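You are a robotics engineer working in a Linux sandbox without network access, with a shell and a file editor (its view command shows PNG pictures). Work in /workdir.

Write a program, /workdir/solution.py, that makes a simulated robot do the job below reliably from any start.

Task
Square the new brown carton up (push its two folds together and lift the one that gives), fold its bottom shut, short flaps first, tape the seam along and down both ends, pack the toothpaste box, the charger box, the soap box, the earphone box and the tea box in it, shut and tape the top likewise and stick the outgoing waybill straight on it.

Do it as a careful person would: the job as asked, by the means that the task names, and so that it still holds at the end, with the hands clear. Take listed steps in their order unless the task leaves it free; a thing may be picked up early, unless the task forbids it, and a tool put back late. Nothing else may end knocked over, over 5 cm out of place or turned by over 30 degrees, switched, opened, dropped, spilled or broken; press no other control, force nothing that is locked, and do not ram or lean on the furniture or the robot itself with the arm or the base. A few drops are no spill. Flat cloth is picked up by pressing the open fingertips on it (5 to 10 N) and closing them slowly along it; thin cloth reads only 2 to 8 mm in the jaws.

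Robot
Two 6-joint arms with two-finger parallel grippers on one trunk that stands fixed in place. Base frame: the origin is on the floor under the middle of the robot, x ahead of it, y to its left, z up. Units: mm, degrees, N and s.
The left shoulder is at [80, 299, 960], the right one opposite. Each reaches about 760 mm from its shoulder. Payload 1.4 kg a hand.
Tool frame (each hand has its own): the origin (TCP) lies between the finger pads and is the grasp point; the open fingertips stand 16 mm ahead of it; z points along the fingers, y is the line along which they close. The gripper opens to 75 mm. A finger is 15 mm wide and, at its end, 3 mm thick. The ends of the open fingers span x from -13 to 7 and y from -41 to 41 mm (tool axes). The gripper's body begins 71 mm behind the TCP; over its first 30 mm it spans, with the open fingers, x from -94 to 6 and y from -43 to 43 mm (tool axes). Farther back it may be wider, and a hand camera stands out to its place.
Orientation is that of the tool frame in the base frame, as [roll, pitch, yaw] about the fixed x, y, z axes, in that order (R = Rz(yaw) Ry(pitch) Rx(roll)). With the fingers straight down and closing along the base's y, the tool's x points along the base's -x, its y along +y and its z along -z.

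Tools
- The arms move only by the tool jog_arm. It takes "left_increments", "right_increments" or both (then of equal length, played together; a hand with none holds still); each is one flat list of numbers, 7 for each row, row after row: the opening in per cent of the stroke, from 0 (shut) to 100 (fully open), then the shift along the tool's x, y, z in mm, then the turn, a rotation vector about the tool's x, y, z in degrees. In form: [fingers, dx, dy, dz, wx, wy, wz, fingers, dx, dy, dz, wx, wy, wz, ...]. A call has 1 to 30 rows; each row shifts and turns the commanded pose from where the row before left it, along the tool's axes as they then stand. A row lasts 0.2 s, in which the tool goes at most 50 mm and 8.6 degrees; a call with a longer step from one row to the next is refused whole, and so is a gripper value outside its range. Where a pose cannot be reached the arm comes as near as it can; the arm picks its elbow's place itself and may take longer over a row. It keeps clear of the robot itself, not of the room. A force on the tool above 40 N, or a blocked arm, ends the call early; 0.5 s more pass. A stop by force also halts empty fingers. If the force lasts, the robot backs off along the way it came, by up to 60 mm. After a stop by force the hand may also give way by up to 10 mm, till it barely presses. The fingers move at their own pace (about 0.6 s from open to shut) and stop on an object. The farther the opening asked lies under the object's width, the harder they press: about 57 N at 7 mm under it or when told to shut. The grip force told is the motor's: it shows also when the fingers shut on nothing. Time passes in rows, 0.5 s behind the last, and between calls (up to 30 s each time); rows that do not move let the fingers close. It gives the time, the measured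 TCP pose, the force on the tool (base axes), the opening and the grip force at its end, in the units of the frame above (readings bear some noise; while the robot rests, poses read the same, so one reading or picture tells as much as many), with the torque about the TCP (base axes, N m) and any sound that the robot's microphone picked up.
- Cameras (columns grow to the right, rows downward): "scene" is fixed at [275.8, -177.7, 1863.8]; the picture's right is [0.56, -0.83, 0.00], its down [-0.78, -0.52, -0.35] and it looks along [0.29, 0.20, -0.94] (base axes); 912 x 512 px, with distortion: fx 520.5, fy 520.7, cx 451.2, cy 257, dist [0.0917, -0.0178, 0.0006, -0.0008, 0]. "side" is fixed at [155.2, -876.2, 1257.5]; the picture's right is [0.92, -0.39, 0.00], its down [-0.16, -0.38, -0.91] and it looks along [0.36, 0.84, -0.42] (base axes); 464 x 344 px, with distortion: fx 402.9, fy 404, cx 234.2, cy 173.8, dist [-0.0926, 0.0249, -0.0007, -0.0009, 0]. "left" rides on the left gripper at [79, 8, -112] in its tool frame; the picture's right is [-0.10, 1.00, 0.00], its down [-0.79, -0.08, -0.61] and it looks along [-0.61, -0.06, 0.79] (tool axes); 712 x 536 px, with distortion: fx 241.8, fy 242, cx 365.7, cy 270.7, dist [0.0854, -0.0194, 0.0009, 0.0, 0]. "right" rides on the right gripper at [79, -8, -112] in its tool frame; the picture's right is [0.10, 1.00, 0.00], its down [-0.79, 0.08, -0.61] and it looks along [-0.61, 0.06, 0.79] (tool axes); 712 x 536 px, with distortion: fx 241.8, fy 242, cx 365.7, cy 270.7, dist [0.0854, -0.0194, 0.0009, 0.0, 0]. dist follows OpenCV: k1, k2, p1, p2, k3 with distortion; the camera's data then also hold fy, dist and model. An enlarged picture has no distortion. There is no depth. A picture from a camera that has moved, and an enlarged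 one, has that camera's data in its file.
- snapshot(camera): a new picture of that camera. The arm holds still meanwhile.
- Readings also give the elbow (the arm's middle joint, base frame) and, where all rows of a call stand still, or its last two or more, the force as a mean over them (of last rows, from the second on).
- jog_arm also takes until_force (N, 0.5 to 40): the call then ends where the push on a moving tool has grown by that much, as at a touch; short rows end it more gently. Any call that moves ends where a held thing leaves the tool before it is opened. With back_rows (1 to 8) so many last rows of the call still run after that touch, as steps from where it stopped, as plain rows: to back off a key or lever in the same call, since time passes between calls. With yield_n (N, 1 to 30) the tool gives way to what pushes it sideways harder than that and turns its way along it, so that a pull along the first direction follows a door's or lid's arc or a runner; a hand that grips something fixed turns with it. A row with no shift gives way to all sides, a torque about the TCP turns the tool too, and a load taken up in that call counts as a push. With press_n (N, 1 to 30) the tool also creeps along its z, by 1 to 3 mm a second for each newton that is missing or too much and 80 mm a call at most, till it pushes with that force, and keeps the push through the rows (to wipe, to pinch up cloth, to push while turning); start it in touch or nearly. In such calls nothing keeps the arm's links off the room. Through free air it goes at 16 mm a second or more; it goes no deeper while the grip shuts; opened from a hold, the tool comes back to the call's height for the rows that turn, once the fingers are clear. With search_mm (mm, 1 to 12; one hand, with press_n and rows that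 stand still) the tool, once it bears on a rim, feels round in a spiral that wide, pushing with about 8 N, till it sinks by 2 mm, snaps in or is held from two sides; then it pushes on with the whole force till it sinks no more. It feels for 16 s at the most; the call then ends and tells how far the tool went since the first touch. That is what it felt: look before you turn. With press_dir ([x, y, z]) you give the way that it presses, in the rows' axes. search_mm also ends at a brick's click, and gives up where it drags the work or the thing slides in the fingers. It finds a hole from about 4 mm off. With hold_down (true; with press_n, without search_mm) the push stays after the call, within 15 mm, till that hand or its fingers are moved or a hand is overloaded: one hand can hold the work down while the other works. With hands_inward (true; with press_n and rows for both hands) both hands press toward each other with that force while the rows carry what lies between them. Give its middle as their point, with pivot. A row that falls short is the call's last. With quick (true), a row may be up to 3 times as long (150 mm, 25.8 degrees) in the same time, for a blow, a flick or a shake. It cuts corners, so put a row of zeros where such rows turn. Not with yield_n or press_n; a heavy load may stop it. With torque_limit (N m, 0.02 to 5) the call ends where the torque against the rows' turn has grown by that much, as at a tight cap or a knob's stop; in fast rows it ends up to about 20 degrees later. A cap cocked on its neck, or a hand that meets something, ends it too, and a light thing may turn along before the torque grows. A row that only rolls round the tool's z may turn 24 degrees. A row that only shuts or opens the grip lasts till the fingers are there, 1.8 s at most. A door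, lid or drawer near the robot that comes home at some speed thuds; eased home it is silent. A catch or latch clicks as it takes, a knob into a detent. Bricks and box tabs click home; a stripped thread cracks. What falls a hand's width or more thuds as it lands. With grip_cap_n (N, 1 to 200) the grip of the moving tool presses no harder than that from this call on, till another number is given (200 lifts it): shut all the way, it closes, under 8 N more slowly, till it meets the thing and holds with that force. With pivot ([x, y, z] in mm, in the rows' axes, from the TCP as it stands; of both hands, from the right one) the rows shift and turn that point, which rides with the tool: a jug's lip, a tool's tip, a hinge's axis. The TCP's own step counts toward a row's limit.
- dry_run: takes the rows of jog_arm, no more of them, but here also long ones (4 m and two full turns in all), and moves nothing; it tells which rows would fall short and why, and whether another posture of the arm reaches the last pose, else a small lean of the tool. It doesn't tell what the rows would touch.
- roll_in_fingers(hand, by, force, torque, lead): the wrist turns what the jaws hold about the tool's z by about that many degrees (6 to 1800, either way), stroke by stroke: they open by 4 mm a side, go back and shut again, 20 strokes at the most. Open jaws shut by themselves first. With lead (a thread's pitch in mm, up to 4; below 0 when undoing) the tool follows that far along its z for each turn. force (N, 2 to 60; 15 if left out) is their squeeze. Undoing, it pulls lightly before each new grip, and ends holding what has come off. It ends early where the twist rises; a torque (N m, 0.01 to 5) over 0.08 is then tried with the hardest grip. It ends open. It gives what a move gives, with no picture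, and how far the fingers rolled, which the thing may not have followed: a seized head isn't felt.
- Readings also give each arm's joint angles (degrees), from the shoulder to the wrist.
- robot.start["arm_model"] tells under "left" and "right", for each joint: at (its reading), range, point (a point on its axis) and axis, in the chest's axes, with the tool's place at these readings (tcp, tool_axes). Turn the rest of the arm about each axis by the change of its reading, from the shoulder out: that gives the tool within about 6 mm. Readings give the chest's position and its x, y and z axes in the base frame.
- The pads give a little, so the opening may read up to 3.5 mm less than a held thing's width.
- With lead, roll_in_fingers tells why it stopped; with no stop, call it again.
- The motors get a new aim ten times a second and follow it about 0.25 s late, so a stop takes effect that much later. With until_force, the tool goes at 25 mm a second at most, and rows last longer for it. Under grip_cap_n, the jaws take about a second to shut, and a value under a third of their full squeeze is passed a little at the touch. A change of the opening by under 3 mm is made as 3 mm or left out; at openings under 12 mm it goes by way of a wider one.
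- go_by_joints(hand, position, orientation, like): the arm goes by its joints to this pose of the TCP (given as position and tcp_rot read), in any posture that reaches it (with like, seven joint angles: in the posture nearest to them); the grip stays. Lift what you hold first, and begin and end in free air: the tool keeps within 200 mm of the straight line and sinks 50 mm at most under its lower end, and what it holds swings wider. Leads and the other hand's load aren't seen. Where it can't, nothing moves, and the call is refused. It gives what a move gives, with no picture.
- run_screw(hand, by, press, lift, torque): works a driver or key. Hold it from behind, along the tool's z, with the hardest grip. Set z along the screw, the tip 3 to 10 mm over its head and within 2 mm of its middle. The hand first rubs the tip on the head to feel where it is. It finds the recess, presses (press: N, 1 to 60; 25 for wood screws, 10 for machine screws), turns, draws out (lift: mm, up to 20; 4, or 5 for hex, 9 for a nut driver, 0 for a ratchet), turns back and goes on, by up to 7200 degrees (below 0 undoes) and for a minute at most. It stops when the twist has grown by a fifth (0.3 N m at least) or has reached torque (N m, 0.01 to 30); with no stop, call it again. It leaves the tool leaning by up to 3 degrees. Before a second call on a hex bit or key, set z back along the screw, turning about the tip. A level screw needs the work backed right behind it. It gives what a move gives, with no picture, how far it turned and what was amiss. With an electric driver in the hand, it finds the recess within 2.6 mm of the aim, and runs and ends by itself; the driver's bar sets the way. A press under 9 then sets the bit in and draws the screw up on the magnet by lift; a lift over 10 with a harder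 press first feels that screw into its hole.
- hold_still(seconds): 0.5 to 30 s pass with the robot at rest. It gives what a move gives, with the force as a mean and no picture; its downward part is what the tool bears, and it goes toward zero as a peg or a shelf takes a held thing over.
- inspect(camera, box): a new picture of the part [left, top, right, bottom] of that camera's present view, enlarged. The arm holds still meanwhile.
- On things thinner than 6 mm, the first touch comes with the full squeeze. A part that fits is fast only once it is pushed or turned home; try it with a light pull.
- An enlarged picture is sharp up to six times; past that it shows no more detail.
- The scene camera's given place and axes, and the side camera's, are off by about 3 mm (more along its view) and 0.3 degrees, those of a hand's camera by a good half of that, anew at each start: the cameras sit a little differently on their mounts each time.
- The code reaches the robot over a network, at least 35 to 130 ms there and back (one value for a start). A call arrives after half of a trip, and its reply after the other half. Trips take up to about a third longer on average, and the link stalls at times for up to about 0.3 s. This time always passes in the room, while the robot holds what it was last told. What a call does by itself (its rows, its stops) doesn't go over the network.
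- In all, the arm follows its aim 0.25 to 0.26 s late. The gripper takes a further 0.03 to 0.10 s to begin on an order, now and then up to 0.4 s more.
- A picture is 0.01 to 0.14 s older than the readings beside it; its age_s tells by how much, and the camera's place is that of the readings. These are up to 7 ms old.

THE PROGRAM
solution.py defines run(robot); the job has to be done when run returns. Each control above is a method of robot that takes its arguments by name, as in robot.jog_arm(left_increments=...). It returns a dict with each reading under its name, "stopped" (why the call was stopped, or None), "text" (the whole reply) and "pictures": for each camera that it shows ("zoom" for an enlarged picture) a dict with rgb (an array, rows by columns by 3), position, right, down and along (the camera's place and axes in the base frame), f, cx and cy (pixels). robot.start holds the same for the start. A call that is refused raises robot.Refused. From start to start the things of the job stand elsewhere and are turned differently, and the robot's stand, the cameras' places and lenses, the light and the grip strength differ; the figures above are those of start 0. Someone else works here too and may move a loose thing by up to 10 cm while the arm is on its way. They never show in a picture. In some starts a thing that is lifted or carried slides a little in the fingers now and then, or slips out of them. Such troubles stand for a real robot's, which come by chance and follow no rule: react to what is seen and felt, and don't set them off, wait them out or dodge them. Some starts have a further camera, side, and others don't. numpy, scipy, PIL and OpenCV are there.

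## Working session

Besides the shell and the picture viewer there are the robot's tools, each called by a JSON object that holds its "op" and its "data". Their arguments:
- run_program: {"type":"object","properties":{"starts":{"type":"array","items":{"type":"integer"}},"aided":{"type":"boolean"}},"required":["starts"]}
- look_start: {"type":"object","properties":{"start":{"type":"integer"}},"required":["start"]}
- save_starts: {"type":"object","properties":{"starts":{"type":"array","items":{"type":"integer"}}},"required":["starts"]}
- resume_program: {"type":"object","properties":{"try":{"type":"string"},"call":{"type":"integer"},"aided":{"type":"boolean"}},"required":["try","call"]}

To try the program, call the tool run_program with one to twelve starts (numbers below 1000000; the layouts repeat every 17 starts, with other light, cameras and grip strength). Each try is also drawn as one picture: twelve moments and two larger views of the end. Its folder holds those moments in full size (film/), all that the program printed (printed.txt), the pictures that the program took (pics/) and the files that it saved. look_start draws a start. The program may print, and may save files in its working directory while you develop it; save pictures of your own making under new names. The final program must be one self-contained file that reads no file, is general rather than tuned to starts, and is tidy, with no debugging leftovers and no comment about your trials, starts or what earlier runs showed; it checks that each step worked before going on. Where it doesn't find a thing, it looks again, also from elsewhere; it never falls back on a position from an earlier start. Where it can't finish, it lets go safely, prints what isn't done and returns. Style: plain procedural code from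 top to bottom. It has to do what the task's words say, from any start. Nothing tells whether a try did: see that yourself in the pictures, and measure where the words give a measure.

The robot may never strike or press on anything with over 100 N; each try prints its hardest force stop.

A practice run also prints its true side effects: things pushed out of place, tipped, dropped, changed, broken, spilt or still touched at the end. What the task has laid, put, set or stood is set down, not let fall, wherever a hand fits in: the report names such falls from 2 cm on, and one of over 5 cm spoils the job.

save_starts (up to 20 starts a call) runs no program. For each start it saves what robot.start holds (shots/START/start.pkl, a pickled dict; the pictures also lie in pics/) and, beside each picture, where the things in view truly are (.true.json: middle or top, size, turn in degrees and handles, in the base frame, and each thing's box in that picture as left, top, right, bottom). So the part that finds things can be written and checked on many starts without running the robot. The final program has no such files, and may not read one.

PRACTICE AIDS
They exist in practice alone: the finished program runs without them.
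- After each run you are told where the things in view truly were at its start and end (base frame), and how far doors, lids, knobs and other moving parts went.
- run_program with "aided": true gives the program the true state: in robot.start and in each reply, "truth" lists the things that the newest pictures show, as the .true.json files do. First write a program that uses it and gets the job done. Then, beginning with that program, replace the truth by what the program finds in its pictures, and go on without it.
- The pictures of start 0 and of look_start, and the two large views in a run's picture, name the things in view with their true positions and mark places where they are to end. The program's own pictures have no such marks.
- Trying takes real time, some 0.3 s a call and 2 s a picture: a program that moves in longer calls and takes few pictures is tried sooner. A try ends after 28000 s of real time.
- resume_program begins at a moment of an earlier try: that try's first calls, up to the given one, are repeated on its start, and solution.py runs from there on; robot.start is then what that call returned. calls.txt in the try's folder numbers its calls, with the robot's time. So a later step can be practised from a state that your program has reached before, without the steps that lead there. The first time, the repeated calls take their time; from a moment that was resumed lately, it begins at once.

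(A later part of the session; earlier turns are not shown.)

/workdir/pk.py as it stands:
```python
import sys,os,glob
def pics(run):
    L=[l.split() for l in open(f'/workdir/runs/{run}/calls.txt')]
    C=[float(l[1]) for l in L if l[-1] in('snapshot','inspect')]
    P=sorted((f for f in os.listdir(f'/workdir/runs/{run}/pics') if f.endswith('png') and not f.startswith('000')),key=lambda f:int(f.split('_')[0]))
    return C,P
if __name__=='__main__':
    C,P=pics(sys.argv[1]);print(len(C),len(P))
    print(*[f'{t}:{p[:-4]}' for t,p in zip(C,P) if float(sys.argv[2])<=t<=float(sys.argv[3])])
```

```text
truly, parts that move: new brown carton back wall turns from 90 (shut) to 0 (open) degrees: 178 at the start, 45 to 178 on the way, 92.2 at the end; new brown carton back bottom flap turns from 90 (shut) to 0 (open) degrees: 0 at the start, -11.8 to 90.3 on the way, 90 at the end; new brown carton front bottom flap turns from 90 (shut) to 0 (open) degrees: 0 at the start, 0 to 90.3 on the way, 90 at the end; new brown carton right wall turns from 90 (shut) to 0 (open) degrees: 2 at the start, 2 to 135 on the way, 87.8 at the end; new brown carton right bottom flap turns from 90 (shut) to 0 (open) degrees: -0 at the start, -0.6 to 145 on the way, 89.7 at the end; new brown carton left wall turns from 90 (shut) to 0 (open) degrees: 2 at the start, 2 to 105.3 on the way, 87.8 at the end; new brown carton left bottom flap turns from 90 (shut) to 0 (open) degrees: 0 at the start, -1 to 149.1 on the way, 89.7 at the end; new brown carton back top flap turns from 90 (shut) to 0 (open) degrees: 0 at the start, -1.4 to 90.3 on the way, 89.7 at the end
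Done.

start 265: the program ran to its end; ended at 1831 s after 1188 calls; force stops 0; side effects: none; picture: runs/176_start265/film.png
truly, at the start (base frame, mm): new brown carton middle [478.0, 118.0, 752.0], turned -89.0 degrees; toothpaste box middle [331.0, 329.0, 767.0], turned -89.0 degrees; new brown carton inside top [433.0, 118.0, 828.0], turned -89.0 degrees; charger box middle [673.0, 205.0, 767.0], turned 64.0 degrees; soap box middle [715.0, 365.0, 765.0], turned 126.0 degrees; earphone box middle [451.0, 366.0, 764.0], turned -98.0 degrees; tea box middle [541.0, 412.0, 770.0], turned -83.0 degrees; outgoing waybill middle [457.0, -440.0, 825.0], turned -91.0 degrees; new brown carton back bottom flap middle [391.0, -33.0, 761.0], turned to 0.0 degrees (shut 90.0, open 0.0); new brown carton right bottom flap middle [395.0, -68.0, 754.0], turned to -0.0 degrees (shut 90.0, open 0.0); new brown carton left bottom flap middle [392.0, 152.0, 758.0], turned to 0.0 degrees (shut 90.0, open 0.0); new brown carton front bottom flap middle [389.0, 117.0, 752.0], turned to 0.0 degrees (shut 90.0, open 0.0); new brown carton back wall middle [480.0, -31.0, 761.0], turned to 178.0 degrees (shut 90.0, open 0.0); new brown carton right wall middle [480.0, -67.0, 754.0], turned to 2.0 degrees (shut 90.0, open 0.0); new brown carton left wall middle [477.0, 154.0, 758.0], turned to 2.0 degrees (shut 90.0, open 0.0); door lever middle [139.0, 572.0, 1021.0], turned to -0.0 degrees (shut 0.0, open 40.0)
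truly, at the end (base frame, mm): new brown carton middle [483.0, -7.0, 802.0], turned -127.0 degrees; toothpaste box middle [439.0, 2.0, 774.0], turned -127.0 degrees; new brown carton inside top [422.0, 40.0, 758.0], turned -127.0 degrees; charger box middle [408.0, 69.0, 773.0], turned 55.0 degrees; soap box middle [359.0, 0.0, 772.0], turned 54.0 degrees; earphone box middle [361.0, 10.0, 801.0], turned 53.0 degrees; tea box middle [437.0, 3.0, 811.0], turned 51.0 degrees; outgoing waybill middle [451.0, 18.0, 855.0], turned -37.0 degrees; door lever middle [139.0, 572.0, 1021.0], turned to -0.0 degrees (shut 0.0, open 40.0); new brown carton back wall middle [360.0, 84.0, 802.0], turned to 91.1 degrees (shut 90.0, open 0.0); new brown carton back top flap middle [390.0, 61.0, 853.0], turned to 89.7 degrees (shut 90.0, open 0.0); new brown carton right wall middle [354.0, -50.0, 802.0], turned to 88.9 degrees (shut 90.0, open 0.0); new brown carton right top flap middle [376.0, -19.0, 849.0], turned to 90.0 degrees (shut 90.0, open 0.0); new brown carton left top flap middle [467.0, 97.0, 849.0], turned to 90.8 degrees (shut 90.0, open 0.0); blue tape gun middle [475.0, -268.0, 779.0], turned 9.0 degrees; new brown carton left wall middle [489.0, 128.0, 802.0], turned to 88.9 degrees (shut 90.0, open 0.0)
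truly, parts that move: new brown carton back bottom flap turns from 90 (shut) to 0 (open) degrees: 0 at the start, -10.4 to 90.4 on the way, 90 at the end; new brown carton right bottom flap turns from 90 (shut) to 0 (open) degrees: -0 at the start, -0 to 147 on the way, 89.7 at the end; new brown carton left bottom flap turns from 90 (shut) to 0 (open) degrees: 0 at the start, 0 to 150.2 on the way, 89.7 at the end; new brown carton front bottom flap turns from 90 (shut) to 0 (open) degrees: 0 at the start, 0 to 90.4 on the way, 90 at the end; new brown carton back wall turns from 90 (shut) to 0 (open) degrees: 178 at the start, 45 to 178 on the way, 91.1 at the end; new brown carton right wall turns from 90 (shut) to 0 (open) degrees: 2 at the start, 2 to 135 on the way, 88.9 at the end; new brown carton left wall turns from 90 (shut) to 0 (open) degrees: 2 at the start, 2 to 106.3 on the way, 88.9 at the end; door lever turns from 0 (shut) to 40 (open) degrees: -0 at the start, -0 to -0 on the way, -0 at the end
Done.

start 266: the program ran to its end; ended at 1771 s after 1090 calls; force stops 0; side effects: none; picture: runs/176_start266/film.png
truly, at the start (base frame, mm): new brown carton middle [408.0, 67.0, 752.0], turned -105.0 degrees; toothpaste box middle [276.0, 359.0, 767.0], turned 95.0 degrees; new brown carton inside top [365.0, 79.0, 828.0], turned -105.0 degrees; charger box middle [364.0, 342.0, 767.0], turned -57.0 degrees; soap box middle [567.0, 417.0, 765.0], turned -71.0 degrees; earphone box middle [491.0, 238.0, 764.0], turned 88.0 degrees; tea box middle [453.0, 465.0, 770.0], turned 150.0 degrees; outgoing waybill middle [359.0, -446.0, 825.0], turned -64.0 degrees; new brown carton back bottom flap middle [283.0, -54.0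, 761.0], turned to 0.0 degrees (shut 90.0, open 0.0); new brown carton front bottom flap middle [323.0, 90.0, 752.0], turned to 0.0 degrees (shut 90.0, open 0.0); new brown carton right bottom flap middle [278.0, -89.0, 754.0], turned to -0.0 degrees (shut 90.0, open 0.0); new brown carton left bottom flap middle [336.0, 123.0, 758.0], turned to 0.0 degrees (shut 90.0, open 0.0); new brown carton back wall middle [369.0, -78.0, 761.0], turned to 178.0 degrees (shut 90.0, open 0.0); new brown carton right wall middle [360.0, -112.0, 754.0], turned to 2.0 degrees (shut 90.0, open 0.0); new brown carton left wall middle [418.0, 101.0, 758.0], turned to 2.0 degrees (shut 90.0, open 0.0); new brown carton back top flap middle [455.0, -101.0, 761.0], turned to 0.0 degrees (shut 90.0, open 0.0)
truly, at the end (base frame, mm): new brown carton middle [541.0, 88.0, 802.0], turned -115.0 degrees; toothpaste box middle [495.0, 86.0, 774.0], turned -115.0 degrees; new brown carton inside top [472.0, 120.0, 758.0], turned -115.0 degrees; soap box middle [417.0, 69.0, 772.0], turned 65.0 degrees; earphone box middle [418.0, 81.0, 801.0], turned 66.0 degrees; tea box middle [490.0, 88.0, 811.0], turned -114.0 degrees; outgoing waybill middle [504.0, 106.0, 855.0], turned -24.0 degrees; door lever middle [89.0, 572.0, 1021.0], turned to -0.0 degrees (shut 0.0, open 40.0); new brown carton back wall middle [401.0, 151.0, 802.0], turned to 90.6 degrees (shut 90.0, open 0.0); new brown carton back top flap middle [436.0, 135.0, 854.0], turned to 88.9 degrees (shut 90.0, open 0.0); label feeder middle [391.0, -430.0, 787.0], turned -64.0 degrees; new brown carton left top flap middle [502.0, 186.0, 849.0], turned to 90.9 degrees (shut 90.0, open 0.0); new brown carton right top flap middle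 [440.0, 53.0, 849.0], turned to 90.0 degrees (shut 90.0, open 0.0); new brown carton back bottom flap middle [436.0, 135.0, 752.0], turned to 90.0 degrees (shut 90.0, open 0.0); new brown carton left wall middle [518.0, 221.0, 802.0], turned to 89.4 degrees (shut 90.0, open 0.0); blue tape gun middle [473.0, -257.0, 779.0], turned 2.0 degrees
truly, parts that move: new brown carton back bottom flap turns from 90 (shut) to 0 (open) degrees: 0 at the start, -11.4 to 90.4 on the way, 90 at the end; new brown carton front bottom flap turns from 90 (shut) to 0 (open) degrees: 0 at the start, 0 to 90.4 on the way, 90 at the end; new brown carton right bottom flap turns from 90 (shut) to 0 (open) degrees: -0 at the start, -0.3 to 147.9 on the way, 89.7 at the end; new brown carton left bottom flap turns from 90 (shut) to 0 (open) degrees: 0 at the start, 0 to 150.1 on the way, 89.7 at the end; new brown carton back wall turns from 90 (shut) to 0 (open) degrees: 178 at the start, 45 to 178 on the way, 90.6 at the end; new brown carton right wall turns from 90 (shut) to 0 (open) degrees: 2 at the start, 2 to 135 on the way, 89.4 at the end; new brown carton left wall turns from 90 (shut) to 0 (open) degrees: 2 at the start, 2 to 107.3 on the way, 89.4 at the end; new brown carton back top flap turns from 90 (shut) to 0 (open) degrees: 0 at the start, -1.4 to 90.3 on the way, 88.9 at the end
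Done.

start 267: the program ran to its end; ended at 1815 s after 1106 calls; force stops 0; side effects: none; picture: runs/176_start267/film.png
truly, at the start (base frame, mm): new brown carton middle [400.0, 10.0, 752.0], turned -90.0 degrees; toothpaste box middle [410.0, 199.0, 767.0], turned -15.0 degrees; new brown carton inside top [355.0, 10.0, 828.0], turned -90.0 degrees; charger box middle [437.0, 389.0, 767.0], turned -44.0 degrees; soap box middle [403.0, 290.0, 765.0], turned 5.0 degrees; earphone box middle [576.0, 178.0, 764.0], turned 97.0 degrees; tea box middle [312.0, 344.0, 770.0], turned -112.0 degrees; outgoing waybill middle [390.0, -505.0, 825.0], turned -90.0 degrees; label feeder middle [426.0, -505.0, 787.0], turned -90.0 degrees; new brown carton left bottom flap middle [315.0, 45.0, 758.0], turned to 0.0 degrees (shut 90.0, open 0.0); new brown carton left wall middle [400.0, 45.0, 758.0], turned to 2.0 degrees (shut 90.0, open 0.0); blue tape gun middle [434.0, -356.0, 779.0], turned 10.0 degrees; new brown carton front bottom flap middle [311.0, 10.0, 752.0], turned to 0.0 degrees (shut 90.0, open 0.0); new brown carton left top flap middle [485.0, 45.0, 758.0], turned to 0.0 degrees (shut 90.0, open 0.0); new brown carton front top flap middle [489.0, 10.0, 752.0], turned to 0.0 degrees (shut 90.0, open 0.0); new brown carton right bottom flap middle [315.0, -175.0, 754.0], turned to -0.0 degrees (shut 90.0, open 0.0)
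truly, at the end (base frame, mm): new brown carton middle [483.0, -12.0, 802.0], turned -127.0 degrees; toothpaste box middle [440.0, -1.0, 774.0], turned -127.0 degrees; new brown carton inside top [422.0, 34.0, 758.0], turned -127.0 degrees; charger box middle [407.0, 63.0, 773.0], turned 55.0 degrees; soap box middle [358.0, -3.0, 772.0], turned -129.0 degrees; earphone box middle [359.0, 7.0, 801.0], turned 53.0 degrees; tea box middle [432.0, -1.0, 811.0], turned -127.0 degrees; outgoing waybill middle [451.0, 12.0, 855.0], turned -37.0 degrees; door lever middle [89.0, 472.0, 1021.0], turned to -0.0 degrees (shut 0.0, open 40.0); new brown carton back wall middle [360.0, 80.0, 802.0], turned to 90.3 degrees (shut 90.0, open 0.0); blue tape gun middle [432.0, -359.0, 779.0], turned 9.0 degrees; new brown carton back top flap middle [390.0, 57.0, 853.0], turned to 89.6 degrees (shut 90.0, open 0.0); new brown carton right wall middle [354.0, -56.0, 802.0], turned to 89.7 degrees (shut 90.0, open 0.0); new brown carton right top flap middle [377.0, -25.0, 849.0], turned to 90.0 degrees (shut 90.0, open 0.0); new brown carton left top flap middle [466.0, 92.0, 849.0], turned to 90.2 degrees (shut 90.0, open 0.0); label feeder middle [426.0, -505.0, 787.0], turned -90.0 degrees
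truly, parts that move: new brown carton left bottom flap turns from 90 (shut) to 0 (open) degrees: 0 at the start, -0.1 to 149.9 on the way, 89.7 at the end; new brown carton left wall turns from 90 (shut) to 0 (open) degrees: 2 at the start, 2 to 107.4 on the way, 89.7 at the end; new brown carton front bottom flap turns from 90 (shut) to 0 (open) degrees: 0 at the start, -0.2 to 90.3 on the way, 90 at the end; new brown carton left top flap turns from 90 (shut) to 0 (open) degrees: 0 at the start, -1 to 150.6 on the way, 90.2 at the end; new brown carton front top flap turns from 90 (shut) to 0 (open) degrees: 0 at the start, -8.9 to 90.3 on the way, 90.3 at the end; new brown carton right bottom flap turns from 90 (shut) to 0 (open) degrees: -0 at the start, -0.3 to 141.1 on the way, 89.7 at the end; door lever turns from 0 (shut) to 40 (open) degrees: -0 at the start, -0 to -0 on the way, -0 at the end; new brown carton right wall turns from 90 (shut) to 0 (open) degrees: 2 at the start, 2 to 135 on the way, 89.7 at the end
Done.

start 268: the program ran to its end; ended at 1728 s after 1115 calls; force stops 0; side effects: none; picture: runs/176_start268/film.png
truly, at the start (base frame, mm): new brown carton middle [381.0, 122.0, 752.0], turned -77.0 degrees; toothpaste box middle [364.0, 427.0, 767.0], turned -64.0 degrees; new brown carton inside top [338.0, 112.0, 828.0], turned -77.0 degrees; charger box middle [571.0, 468.0, 767.0], turned -26.0 degrees; soap box middle [629.0, 335.0, 765.0], turned -42.0 degrees; earphone box middle [556.0, 224.0, 764.0], turned 77.0 degrees; tea box middle [671.0, 159.0, 770.0], turned -74.0 degrees; outgoing waybill middle [379.0, -427.0, 825.0], turned -78.0 degrees; new brown carton back bottom flap middle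 [329.0, -44.0, 761.0], turned to 0.0 degrees (shut 90.0, open 0.0); new brown carton right bottom flap middle [341.0, -77.0, 754.0], turned to -0.0 degrees (shut 90.0, open 0.0); new brown carton back wall middle [415.0, -24.0, 761.0], turned to 178.0 degrees (shut 90.0, open 0.0); new brown carton front bottom flap middle [295.0, 102.0, 752.0], turned to 0.0 degrees (shut 90.0, open 0.0); new brown carton right wall middle [423.0, -58.0, 754.0], turned to 2.0 degrees (shut 90.0, open 0.0); new brown carton left wall middle [373.0, 156.0, 758.0], turned to 2.0 degrees (shut 90.0, open 0.0); new brown carton left bottom flap middle [291.0, 137.0, 758.0], turned to 0.0 degrees (shut 90.0, open 0.0); new brown carton left top flap middle [456.0, 176.0, 758.0], turned to 0.0 degrees (shut 90.0, open 0.0)
truly, at the end (base frame, mm): new brown carton middle [481.0, -23.0, 802.0], turned -129.0 degrees; toothpaste box middle [435.0, -11.0, 774.0], turned 51.0 degrees; new brown carton inside top [422.0, 26.0, 758.0], turned -129.0 degrees; charger box middle [409.0, 60.0, 773.0], turned 52.0 degrees; soap box middle [357.0, -4.0, 772.0], turned -129.0 degrees; earphone box middle [360.0, 3.0, 801.0], turned 52.0 degrees; tea box middle [435.0, -3.0, 811.0], turned -130.0 degrees; outgoing waybill middle [450.0, -2.0, 855.0], turned -38.0 degrees; door lever middle [139.0, 572.0, 1021.0], turned to -0.0 degrees (shut 0.0, open 40.0); label feeder middle [415.0, -419.0, 787.0], turned -78.0 degrees; new brown carton back wall middle [360.0, 72.0, 802.0], turned to 91.4 degrees (shut 90.0, open 0.0); new brown carton back top flap middle [390.0, 47.0, 853.0], turned to 89.6 degrees (shut 90.0, open 0.0); new brown carton right wall middle [350.0, -62.0, 802.0], turned to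 88.6 degrees (shut 90.0, open 0.0); new brown carton right top flap middle [374.0, -32.0, 849.0], turned to 90.0 degrees (shut 90.0, open 0.0); new brown carton left top flap middle [468.0, 81.0, 849.0], turned to 90.0 degrees (shut 90.0, open 0.0); new brown carton left wall middle [491.0, 111.0, 802.0], turned to 88.6 degrees (shut 90.0, open 0.0)
truly, parts that move: new brown carton back bottom flap turns from 90 (shut) to 0 (open) degrees: 0 at the start, -10.3 to 90.3 on the way, 90 at the end; new brown carton right bottom flap turns from 90 (shut) to 0 (open) degrees: -0 at the start, -0.4 to 145.5 on the way, 89.7 at the end; new brown carton back wall turns from 90 (shut) to 0 (open) degrees: 178 at the start, 45 to 178 on the way, 91.4 at the end; new brown carton front bottom flap turns from 90 (shut) to 0 (open) degrees: 0 at the start, -0.3 to 90.4 on the way, 90 at the end; new brown carton right wall turns from 90 (shut) to 0 (open) degrees: 2 at the start, 2 to 135 on the way, 88.6 at the end; new brown carton left wall turns from 90 (shut) to 0 (open) degrees: 2 at the start, 2 to 107.4 on the way, 88.6 at the end; new brown carton left bottom flap turns from 90 (shut) to 0 (open) degrees: 0 at the start, -0.1 to 149.5 on the way, 89.7 at the end; new brown carton left top flap turns from 90 (shut) to 0 (open) degrees: 0 at the start, 0 to 150.4 on the way, 90 at the end
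Done.

start 269: the program ran to its end; ended at 1778 s after 1127 calls; force stops 0; side effects: none; picture: runs/176_start269/film.png
truly, at the start (base frame, mm): new brown carton middle [400.0, 110.0, 752.0], turned -90.0 degrees; toothpaste box middle [300.0, 350.0, 767.0], turned -87.0 degrees; new brown carton inside top [355.0, 110.0, 828.0], turned -90.0 degrees; charger box middle [580.0, 115.0, 767.0], turned 153.0 degrees; soap box middle [403.0, 390.0, 765.0], turned 5.0 degrees; earphone box middle [608.0, 253.0, 764.0], turned -71.0 degrees; tea box middle [545.0, 479.0, 770.0], turned 30.0 degrees; outgoing waybill middle [390.0, -405.0, 825.0], turned -90.0 degrees; new brown carton back bottom flap middle [311.0, -40.0, 761.0], turned to 0.0 degrees (shut 90.0, open 0.0); new brown carton right bottom flap middle [315.0, -75.0, 754.0], turned to -0.0 degrees (shut 90.0, open 0.0); new brown carton back wall middle [400.0, -40.0, 761.0], turned to 178.0 degrees (shut 90.0, open 0.0); new brown carton right wall middle [400.0, -75.0, 754.0], turned to 2.0 degrees (shut 90.0, open 0.0); new brown carton left bottom flap middle [315.0, 145.0, 758.0], turned to 0.0 degrees (shut 90.0, open 0.0); new brown carton front bottom flap middle [311.0, 110.0, 752.0], turned to 0.0 degrees (shut 90.0, open 0.0); new brown carton left wall middle [400.0, 145.0, 758.0], turned to 2.0 degrees (shut 90.0, open 0.0); new brown carton back top flap middle [489.0, -40.0, 761.0], turned to 0.0 degrees (shut 90.0, open 0.0)
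truly, at the end (base frame, mm): new brown carton middle [469.0, -17.0, 802.0], turned -131.0 degrees; toothpaste box middle [423.0, -7.0, 774.0], turned 50.0 degrees; new brown carton inside top [410.0, 33.0, 758.0], turned -131.0 degrees; charger box middle [397.0, 65.0, 773.0], turned 52.0 degrees; soap box middle [343.0, 0.0, 772.0], turned -131.0 degrees; earphone box middle [352.0, 13.0, 802.0], turned -130.0 degrees; tea box middle [422.0, -2.0, 811.0], turned -131.0 degrees; outgoing waybill middle [436.0, 6.0, 855.0], turned -40.0 degrees; door lever middle [89.0, 572.0, 1021.0], turned to -0.0 degrees (shut 0.0, open 40.0); label feeder middle [426.0, -405.0, 787.0], turned -90.0 degrees; new brown carton back wall middle [351.0, 81.0, 802.0], turned to 91.1 degrees (shut 90.0, open 0.0); new brown carton back top flap middle [379.0, 56.0, 853.0], turned to 89.6 degrees (shut 90.0, open 0.0); blue tape gun middle [431.0, -254.0, 779.0], turned 11.0 degrees; new brown carton right wall middle [336.0, -53.0, 802.0], turned to 88.9 degrees (shut 90.0, open 0.0); new brown carton right top flap middle [361.0, -23.0, 849.0], turned to 90.0 degrees (shut 90.0, open 0.0); new brown carton left top flap middle [458.0, 87.0, 849.0], turned to 90.0 degrees (shut 90.0, open 0.0)
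truly, parts that move: new brown carton back bottom flap turns from 90 (shut) to 0 (open) degrees: 0 at the start, -9 to 90.4 on the way, 90 at the end; new brown carton right bottom flap turns from 90 (shut) to 0 (open) degrees: -0 at the start, -0 to 145.8 on the way, 89.7 at the end; new brown carton back wall turns from 90 (shut) to 0 (open) degrees: 178 at the start, 45 to 178 on the way, 91.1 at the end; new brown carton right wall turns from 90 (shut) to 0 (open) degrees: 2 at the start, 2 to 135 on the way, 88.9 at the end; new brown carton left bottom flap turns from 90 (shut) to 0 (open) degrees: 0 at the start, 0 to 149.3 on the way, 89.7 at the end; new brown carton front bottom flap turns from 90 (shut) to 0 (open) degrees: 0 at the start, 0 to 90.4 on the way, 90 at the end; new brown carton left wall turns from 90 (shut) to 0 (open) degrees: 2 at the start, 2 to 109.3 on the way, 88.9 at the end; new brown carton back top flap turns from 90 (shut) to 0 (open) degrees: 0 at the start, -0.2 to 90.3 on the way, 89.6 at the end
Done.

start 270: the program ran to its end; ended at 1699 s after 1058 calls; force stops 0; side effects: none; picture: runs/176_start270/film.png
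truly, at the start (base frame, mm): new brown carton middle [382.0, 56.0, 752.0], turned -83.0 degrees; toothpaste box middle [326.0, 326.0, 767.0], turned -137.0 degrees; new brown carton inside top [338.0, 51.0, 828.0], turned -83.0 degrees; charger box middle [459.0, 268.0, 767.0], turned 134.0 degrees; soap box middle [463.0, 440.0, 765.0], turned 146.0 degrees; earphone box middle [587.0, 210.0, 764.0], turned -173.0 degrees; tea box middle [592.0, 393.0, 770.0], turned 4.0 degrees; outgoing waybill middle [456.0, -478.0, 825.0], turned -85.0 degrees; new brown carton front bottom flap middle [294.0, 46.0, 752.0], turned to 0.0 degrees (shut 90.0, open 0.0); new brown carton back bottom flap middle [311.0, -103.0, 761.0], turned to 0.0 degrees (shut 90.0, open 0.0); new brown carton left bottom flap middle [294.0, 81.0, 758.0], turned to 0.0 degrees (shut 90.0, open 0.0); new brown carton right bottom flap middle [319.0, -137.0, 754.0], turned to -0.0 degrees (shut 90.0, open 0.0); new brown carton back wall middle [400.0, -93.0, 761.0], turned to 178.0 degrees (shut 90.0, open 0.0); new brown carton left wall middle [378.0, 91.0, 758.0], turned to 2.0 degrees (shut 90.0, open 0.0); new brown carton right wall middle [404.0, -128.0, 754.0], turned to 2.0 degrees (shut 90.0, open 0.0); new brown carton front top flap middle [471.0, 66.0, 752.0], turned to 0.0 degrees (shut 90.0, open 0.0)
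truly, at the end (base frame, mm): new brown carton middle [473.0, -10.0, 802.0], turned -135.0 degrees; toothpaste box middle [432.0, 4.0, 774.0], turned 45.0 degrees; new brown carton inside top [418.0, 44.0, 758.0], turned -135.0 degrees; charger box middle [407.0, 77.0, 773.0], turned 48.0 degrees; soap box middle [350.0, 15.0, 772.0], turned -134.0 degrees; earphone box middle [356.0, 26.0, 801.0], turned 47.0 degrees; tea box middle [426.0, 6.0, 811.0], turned -135.0 degrees; outgoing waybill middle [450.0, 16.0, 855.0], turned -44.0 degrees; door lever middle [89.0, 522.0, 1021.0], turned to -0.0 degrees (shut 0.0, open 40.0); new brown carton back wall middle [359.0, 94.0, 802.0], turned to 92.1 degrees (shut 90.0, open 0.0); new brown carton back top flap middle [387.0, 67.0, 853.0], turned to 89.6 degrees (shut 90.0, open 0.0); blue tape gun middle [438.0, -285.0, 779.0], turned 16.0 degrees; new brown carton right wall middle [337.0, -38.0, 802.0], turned to 87.9 degrees (shut 90.0, open 0.0); new brown carton right top flap middle [363.0, -10.0, 849.0], turned to 90.0 degrees (shut 90.0, open 0.0); new brown carton left top flap middle [469.0, 94.0, 849.0], turned to 90.4 degrees (shut 90.0, open 0.0); new brown carton back bottom flap middle [387.0, 67.0, 752.0], turned to 90.0 degrees (shut 90.0, open 0.0)
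truly, parts that move: new brown carton front bottom flap turns from 90 (shut) to 0 (open) degrees: 0 at the start, 0 to 90.3 on the way, 90 at the end; new brown carton back bottom flap turns from 90 (shut) to 0 (open) degrees: 0 at the start, -10.4 to 90.3 on the way, 90 at the end; new brown carton left bottom flap turns from 90 (shut) to 0 (open) degrees: 0 at the start, -0.1 to 148.8 on the way, 89.7 at the end; new brown carton right bottom flap turns from 90 (shut) to 0 (open) degrees: -0 at the start, -0.6 to 148.4 on the way, 89.7 at the end; new brown carton back wall turns from 90 (shut) to 0 (open) degrees: 178 at the start, 45 to 178 on the way, 92.1 at the end; new brown carton left wall turns from 90 (shut) to 0 (open) degrees: 2 at the start, 2 to 135 on the way, 87.9 at the end; new brown carton right wall turns from 90 (shut) to 0 (open) degrees: 2 at the start, 2 to 135 on the way, 87.9 at the end; new brown carton front top flap turns from 90 (shut) to 0 (open) degrees: 0 at the start, -9.7 to 90.3 on the way, 90.3 at the end
Done.
```

```bash
cd /workdir; python vf.py 176; cat src/l_label.py | cut -c1-200; tail -5 runs/176_start263/calls.txt
```

```text
# ---------------------------------------------------------------- the waybill
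# Its frame lies in its middle: x points from the end that overhangs the feeder to the other one.

LABEL = np.array([47.0, 30, 0])
PINCH = np.array([-33.0, 0, 0])
FREE_LENGTH = 80.0
LAYING_DIP = 35


def label_site():
    return np.array([max(410, STATE['front'] + 125), 40, 47])


def label_place():
    """On the far long flap, beside the seam, as the card shows."""
    return STATE['carton']['pose'] @ shift(0, -38, LID)


def label_grip(skew, flip):
    return placed(PINCH - min(skew / 2.3, 20) * Y, rot(Z, skew) @ axes(X, flip * Z), TIP)


def raised(T, dip, up, ahead=0, roll=0):
    """The label with its pinched end raised and shifted from T, and its free end dipping."""
    return T @ placed(PINCH + [ahead, 0, up], rot(X, roll) @ rot(Y, dip), PINCH)


def see_label(view, T, leeway):
    """Shifts, turns, dips and twists the label's pose until it fits the white patch that is seen there; None if none does."""
    def sheet(values):
        return pose(T[:3, 3] + values[:3], rot(Z, values[3]) @ T[:3, :3] @ rot(Y, values[4]) @ rot(X, values[5]))

    def filled(pixels):
        return cv2.fillConvexPoly(np.zeros(light.shape, 'u1'), cv2.convexHull(pixels.astype('i4')), 1) > 0

    def cover(S):
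        return filled(project(view, xf(S, CUBE * LABEL)))

    red, blue, light = tint(view)
    scale = view['lens'][0, 0] / np.linalg.norm(view_pose(view)[:3, 3] - T[:3, 3])
    paper = cover(T) & (np.hypot(red - 0.13, blue - 0.12) < 0.17) & (light > -0.3)
    if paper.sum() < 400 * scale ** 2:
        return None
    paper &= blue + light >= np.percentile((blue + light)[paper], 50)
    white = (np.hypot(red - np.median(red[paper]), blue - np.median(blue[paper])) < 0.09) & (light > -0.3)
    size = int(4 * scale) + 1
    for patch in patches(grow(grow(grow(white, size), -2 * size), size), 700 * scale ** 2):
        if np.mean(patch[cover(T)]) < 0.15:
            continue
        hull = filled(np.argwhere(patch)[:, ::-1])
        border = np.argwhere(patch & ~grow(hull, -2))[:, ::-1]
        seen = [(view, sight_lines(view, np.random.default_rng(0).permutation(border)[:200]))]
        values, gaps = fit(lambda p: ray_gaps(seen, [(sheet(p)[:3, 3], sheet(p)[:3, :3], LABEL)]), np.zeros(6), leeway, (15, 5, 1.5))
        shared = np.sum(hull & cover(sheet(values))) / np.sum(hull | cover(sheet(values)))
        debug('  label', values.round(1), round(np.mean(np.abs(gaps) < 2), 2), round(shared, 2))
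        if np.mean(np.abs(gaps) < 2) > 0.6 and shared > 0.65:
            return sheet(values)
    return None


def take_label():
    """Pinches the overhanging end and peels the label off the feeder. Gives the grip, in the label's frame, and where to aim it."""
    options = [(skew, flip, dip, roll) for skew in range(-15, 61, 15) for flip in (1, -1) for dip in range(30, 66, 5) for roll in range(-40, 21, 10)]
    laying = rate('right', [[raised(label_place(), LAYING_DIP, up) @ label_grip(*o[:2]) for up in (8, 70)] for o in options], surroundings(), 10)
    cost = np.array([abs(skew) / 6 + abs(dip - 40) / 5 + abs(roll) / 4 for skew, _, dip, roll in options])

    def stations(T, skew, flip, dip, roll):
        """The hand before the pinch, in it, and as it peels."""
        back = [pose(-far * T[:3, :3] @ rot(Z, skew) @ X) for far in (35, 30, 0, 0, 0)]
        up = min(5, 14 * cos(roll) * cos(dip) / sin(dip) - 10)
        return [B @ raised(T, dip, *at, roll) @ label_grip(skew, flip) for B, at in zip(back, ((35, 0), (up, 0), (up, 0), (25, -2), (55, 5)))]

    for _ in range(4):
        find_thing('feeder', 'right')
        T = THINGS['feeder'] @ shift(-36, 0, 75)
        taking = rate('right', [stations(T, *option) for option in options], surroundings('feeder'), 34)
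        option = choose('pinch the label', options, 10 * np.minimum(taking, 3) + np.minimum(np.minimum(taking, laying), 12) + 36 - cost)
        grip = label_grip(*option[:2])
        travel('right', stations(T, *option)[0], surroundings(), 45)
        settle('right')
        T = see_label(look('right', T[:3, 3], 90), T, [15, 15, 10, 5, 0, 0])
        if T is None:
            continue
        way = stations(T, *option)
        for station in way[1:3]:
            follow(8, right=station)
            settle('right')
        with suppress(RuntimeError):    # the stiff end may jolt the hand
            fingers(5, right=0)
        fingers(1, right=0)
        relax('right')
        follow(6, right=way[3:] + [lifted('right', 50, way[-1])])
        ARM['right']['held'] = np.array([(*xf(inv(grip), [x, y, 0]), 16) for x in (-15, 10, 35) for y in (-15, 15)])
        aim = hang_label(grip)
        if aim is not None:
            return grip, aim
        ARM['right']['held'] = None
    fail('the waybill does not come off the feeder')


def hang_label(grip):
    """Brings the label over its place and turns it straight. Gives that place as the arm has to aim at it, or None if no label is seen."""
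    aim = label_place()
    hanging = raised(aim, LAYING_DIP + 8, 75, 18)
    travel('right', raised(aim, LAYING_DIP, 75, 18) @ grip, surroundings())
    if carton_moved():
        return hang_label(grip)
    for attempt in range(5):
        settle('right')
        T = see_label(look('scene', hanging[:3, 3], 130), hanging, [15, 15, 5, 8, 10, 15])
        if T is None:
            return aim if attempt else None
        askew = wrap(heading(T[:3, 0]) - heading(hanging[:3, 0]))
        if np.linalg.norm((T - hanging)[:2, 3]) < 4 and abs(askew) < 1:
            break
        aim = blend(aim, hanging @ inv(pose(T[:3, 3], rot(Z, askew) @ hanging[:3, :3])) @ aim, 0.8)
        follow(6, 2, right=raised(aim, LAYING_DIP, 75, 18) @ grip)
    return aim


def label_presser(ends, right_pose):
    """Gives the left hand's station for a point over the label, in the rotation that suits this stretch of it."""
    P = label_place()
    turns = [lean(heading(-P[:3, 0]) + aside, tilt, spin) for aside in range(0, 121, 10) for tilt in range(10, 46, 5) for spin in (-90, 90)]
    scores = rate('left', [[placed(xf(P, [x, y, up]), turn, TIP) for x in ends for y in (-24, 24) for up in (0, 30)] for turn in turns],
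                  surroundings('carton'), 0, None, as_obstacle('right', posture('right', right_pose), 10))
    turn = choose('press on the label', turns, overall(scores) + 20 * np.abs([P[:3, 1] @ turn[:, 0] for turn in turns]))
    return lambda x, y, up, force=np.zeros(3): (placed(xf(P, [x, y, up]), turn, TIP), force)


def lay_label():
    """Lays the label down from its free end, pins it with the left hand and draws the right fingers out."""
    if STATE['retries'] and label_on_carton() is not None:
        return
    grip, aim = take_label()
    low, along = raised(aim, LAYING_DIP, 8) @ grip, label_place()[:3, 0]
    left = label_presser((45, 4), low)
    ARM['right']['held'] = None
    for up in (50, 36, 22, 10):
        follow(5, right=raised(aim, LAYING_DIP, up, FREE_LENGTH - 1 - np.sqrt(FREE_LENGTH ** 2 - up ** 2)) @ grip)
        settle('right', within=2.5 if up > 20 else 8)
    travel('left', left(38, 0, 30)[0], surroundings(), 0)
    settle('left')
    for x in (38, 22, 6):
        follow(8, left=[ARM['left']['aim'], lifted('left', 8), left(x, 0, 8), left(x, 0, 0), left(x, 0, 0, -10 * Z)])
    relax('right')
    follow(4, openings={'right': 16}, right=[shift(z=4) @ low] * 4 + [pose(8 * Z - 35 * along) @ low, pose(30 * Z - 60 * along) @ low])
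    follow(12, left=[ARM['left']['aim'], lifted('left', 50)])
    withdraw()
    find_label()


def label_on_carton():
    return see_label(look('scene', label_place()[:3, 3], 130), label_place(), [15, 15, 1, 8, 0, 0])


def find_label():
    for _ in range(3):
        T = label_on_carton()
        if T is not None:
            return T
    return fail('the waybill is not seen on the carton')


def rub_label():
    """Wipes the label on in short strokes, so that a fingertip which sticks cannot drag the carton. The right hand holds that."""
    P = label_place()
    along = P[:3, 0]
    aside = xf(inv(P), find_label()[:3, 3])
    holds_at = [placed(xf(P, [-74, 30, 0]), lean(heading(along) + towards, tilt), TIP) for towards in range(-45, 46, 15) for tilt in (40, 50, 60)]
    holding = choose('hold the carton', holds_at, overall(rate('right', [[T, shift(z=30) @ T] for T in holds_at], surroundings('carton'), 0))
                     + 10 * (np.array(holds_at)[:, :3, 2] @ along))
    left = label_presser((45, -48), holding)
    bring({'left': left(43, 0, 30)[0], 'right': shift(z=30) @ holding}, 0)
    follow(8, right=[holding, (holding, -10.5 * Z)])

    def press(x, y):
        x, y = aside[:2] + [x, y]
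        return [ARM['left']['aim'], lifted('left', 10), left(x, y, 10), left(x, y, 0), left(x, y, 0, -5 * Z)]

    for x in (-8, -24, -40):
        follow(10, left=press(x, 0))
        report('dab')
    for y in (0, -12, 12, -23, 23):
        for x in (-43, -1):
            follow(10, left=press(x, y) + [left(aside[0] + x + 44, aside[1] + y, 0, 3.5 * along - 5 * Z)])
            report('stroke')
            if off_aim('right')[2] < -20:
                fail('the carton slides from under the hand that holds it')
    follow(12, left=[ARM['left']['aim'], lifted('left', 50)], right=[holding, lifted('right', 50, holding)])
    withdraw()


def check_label():
    if abs(wrap(heading(find_label()[:3, 0]) - seam_heading(STATE['carton']))) > 5:
        fail('the waybill does not lie straight on the carton')
1322 1962.8 s jog_arm
1323 1964.2 s jog_arm
1324 1965.4 s jog_arm
1325 1968.0 s jog_arm
1326 1970.6 s jog_arm
```

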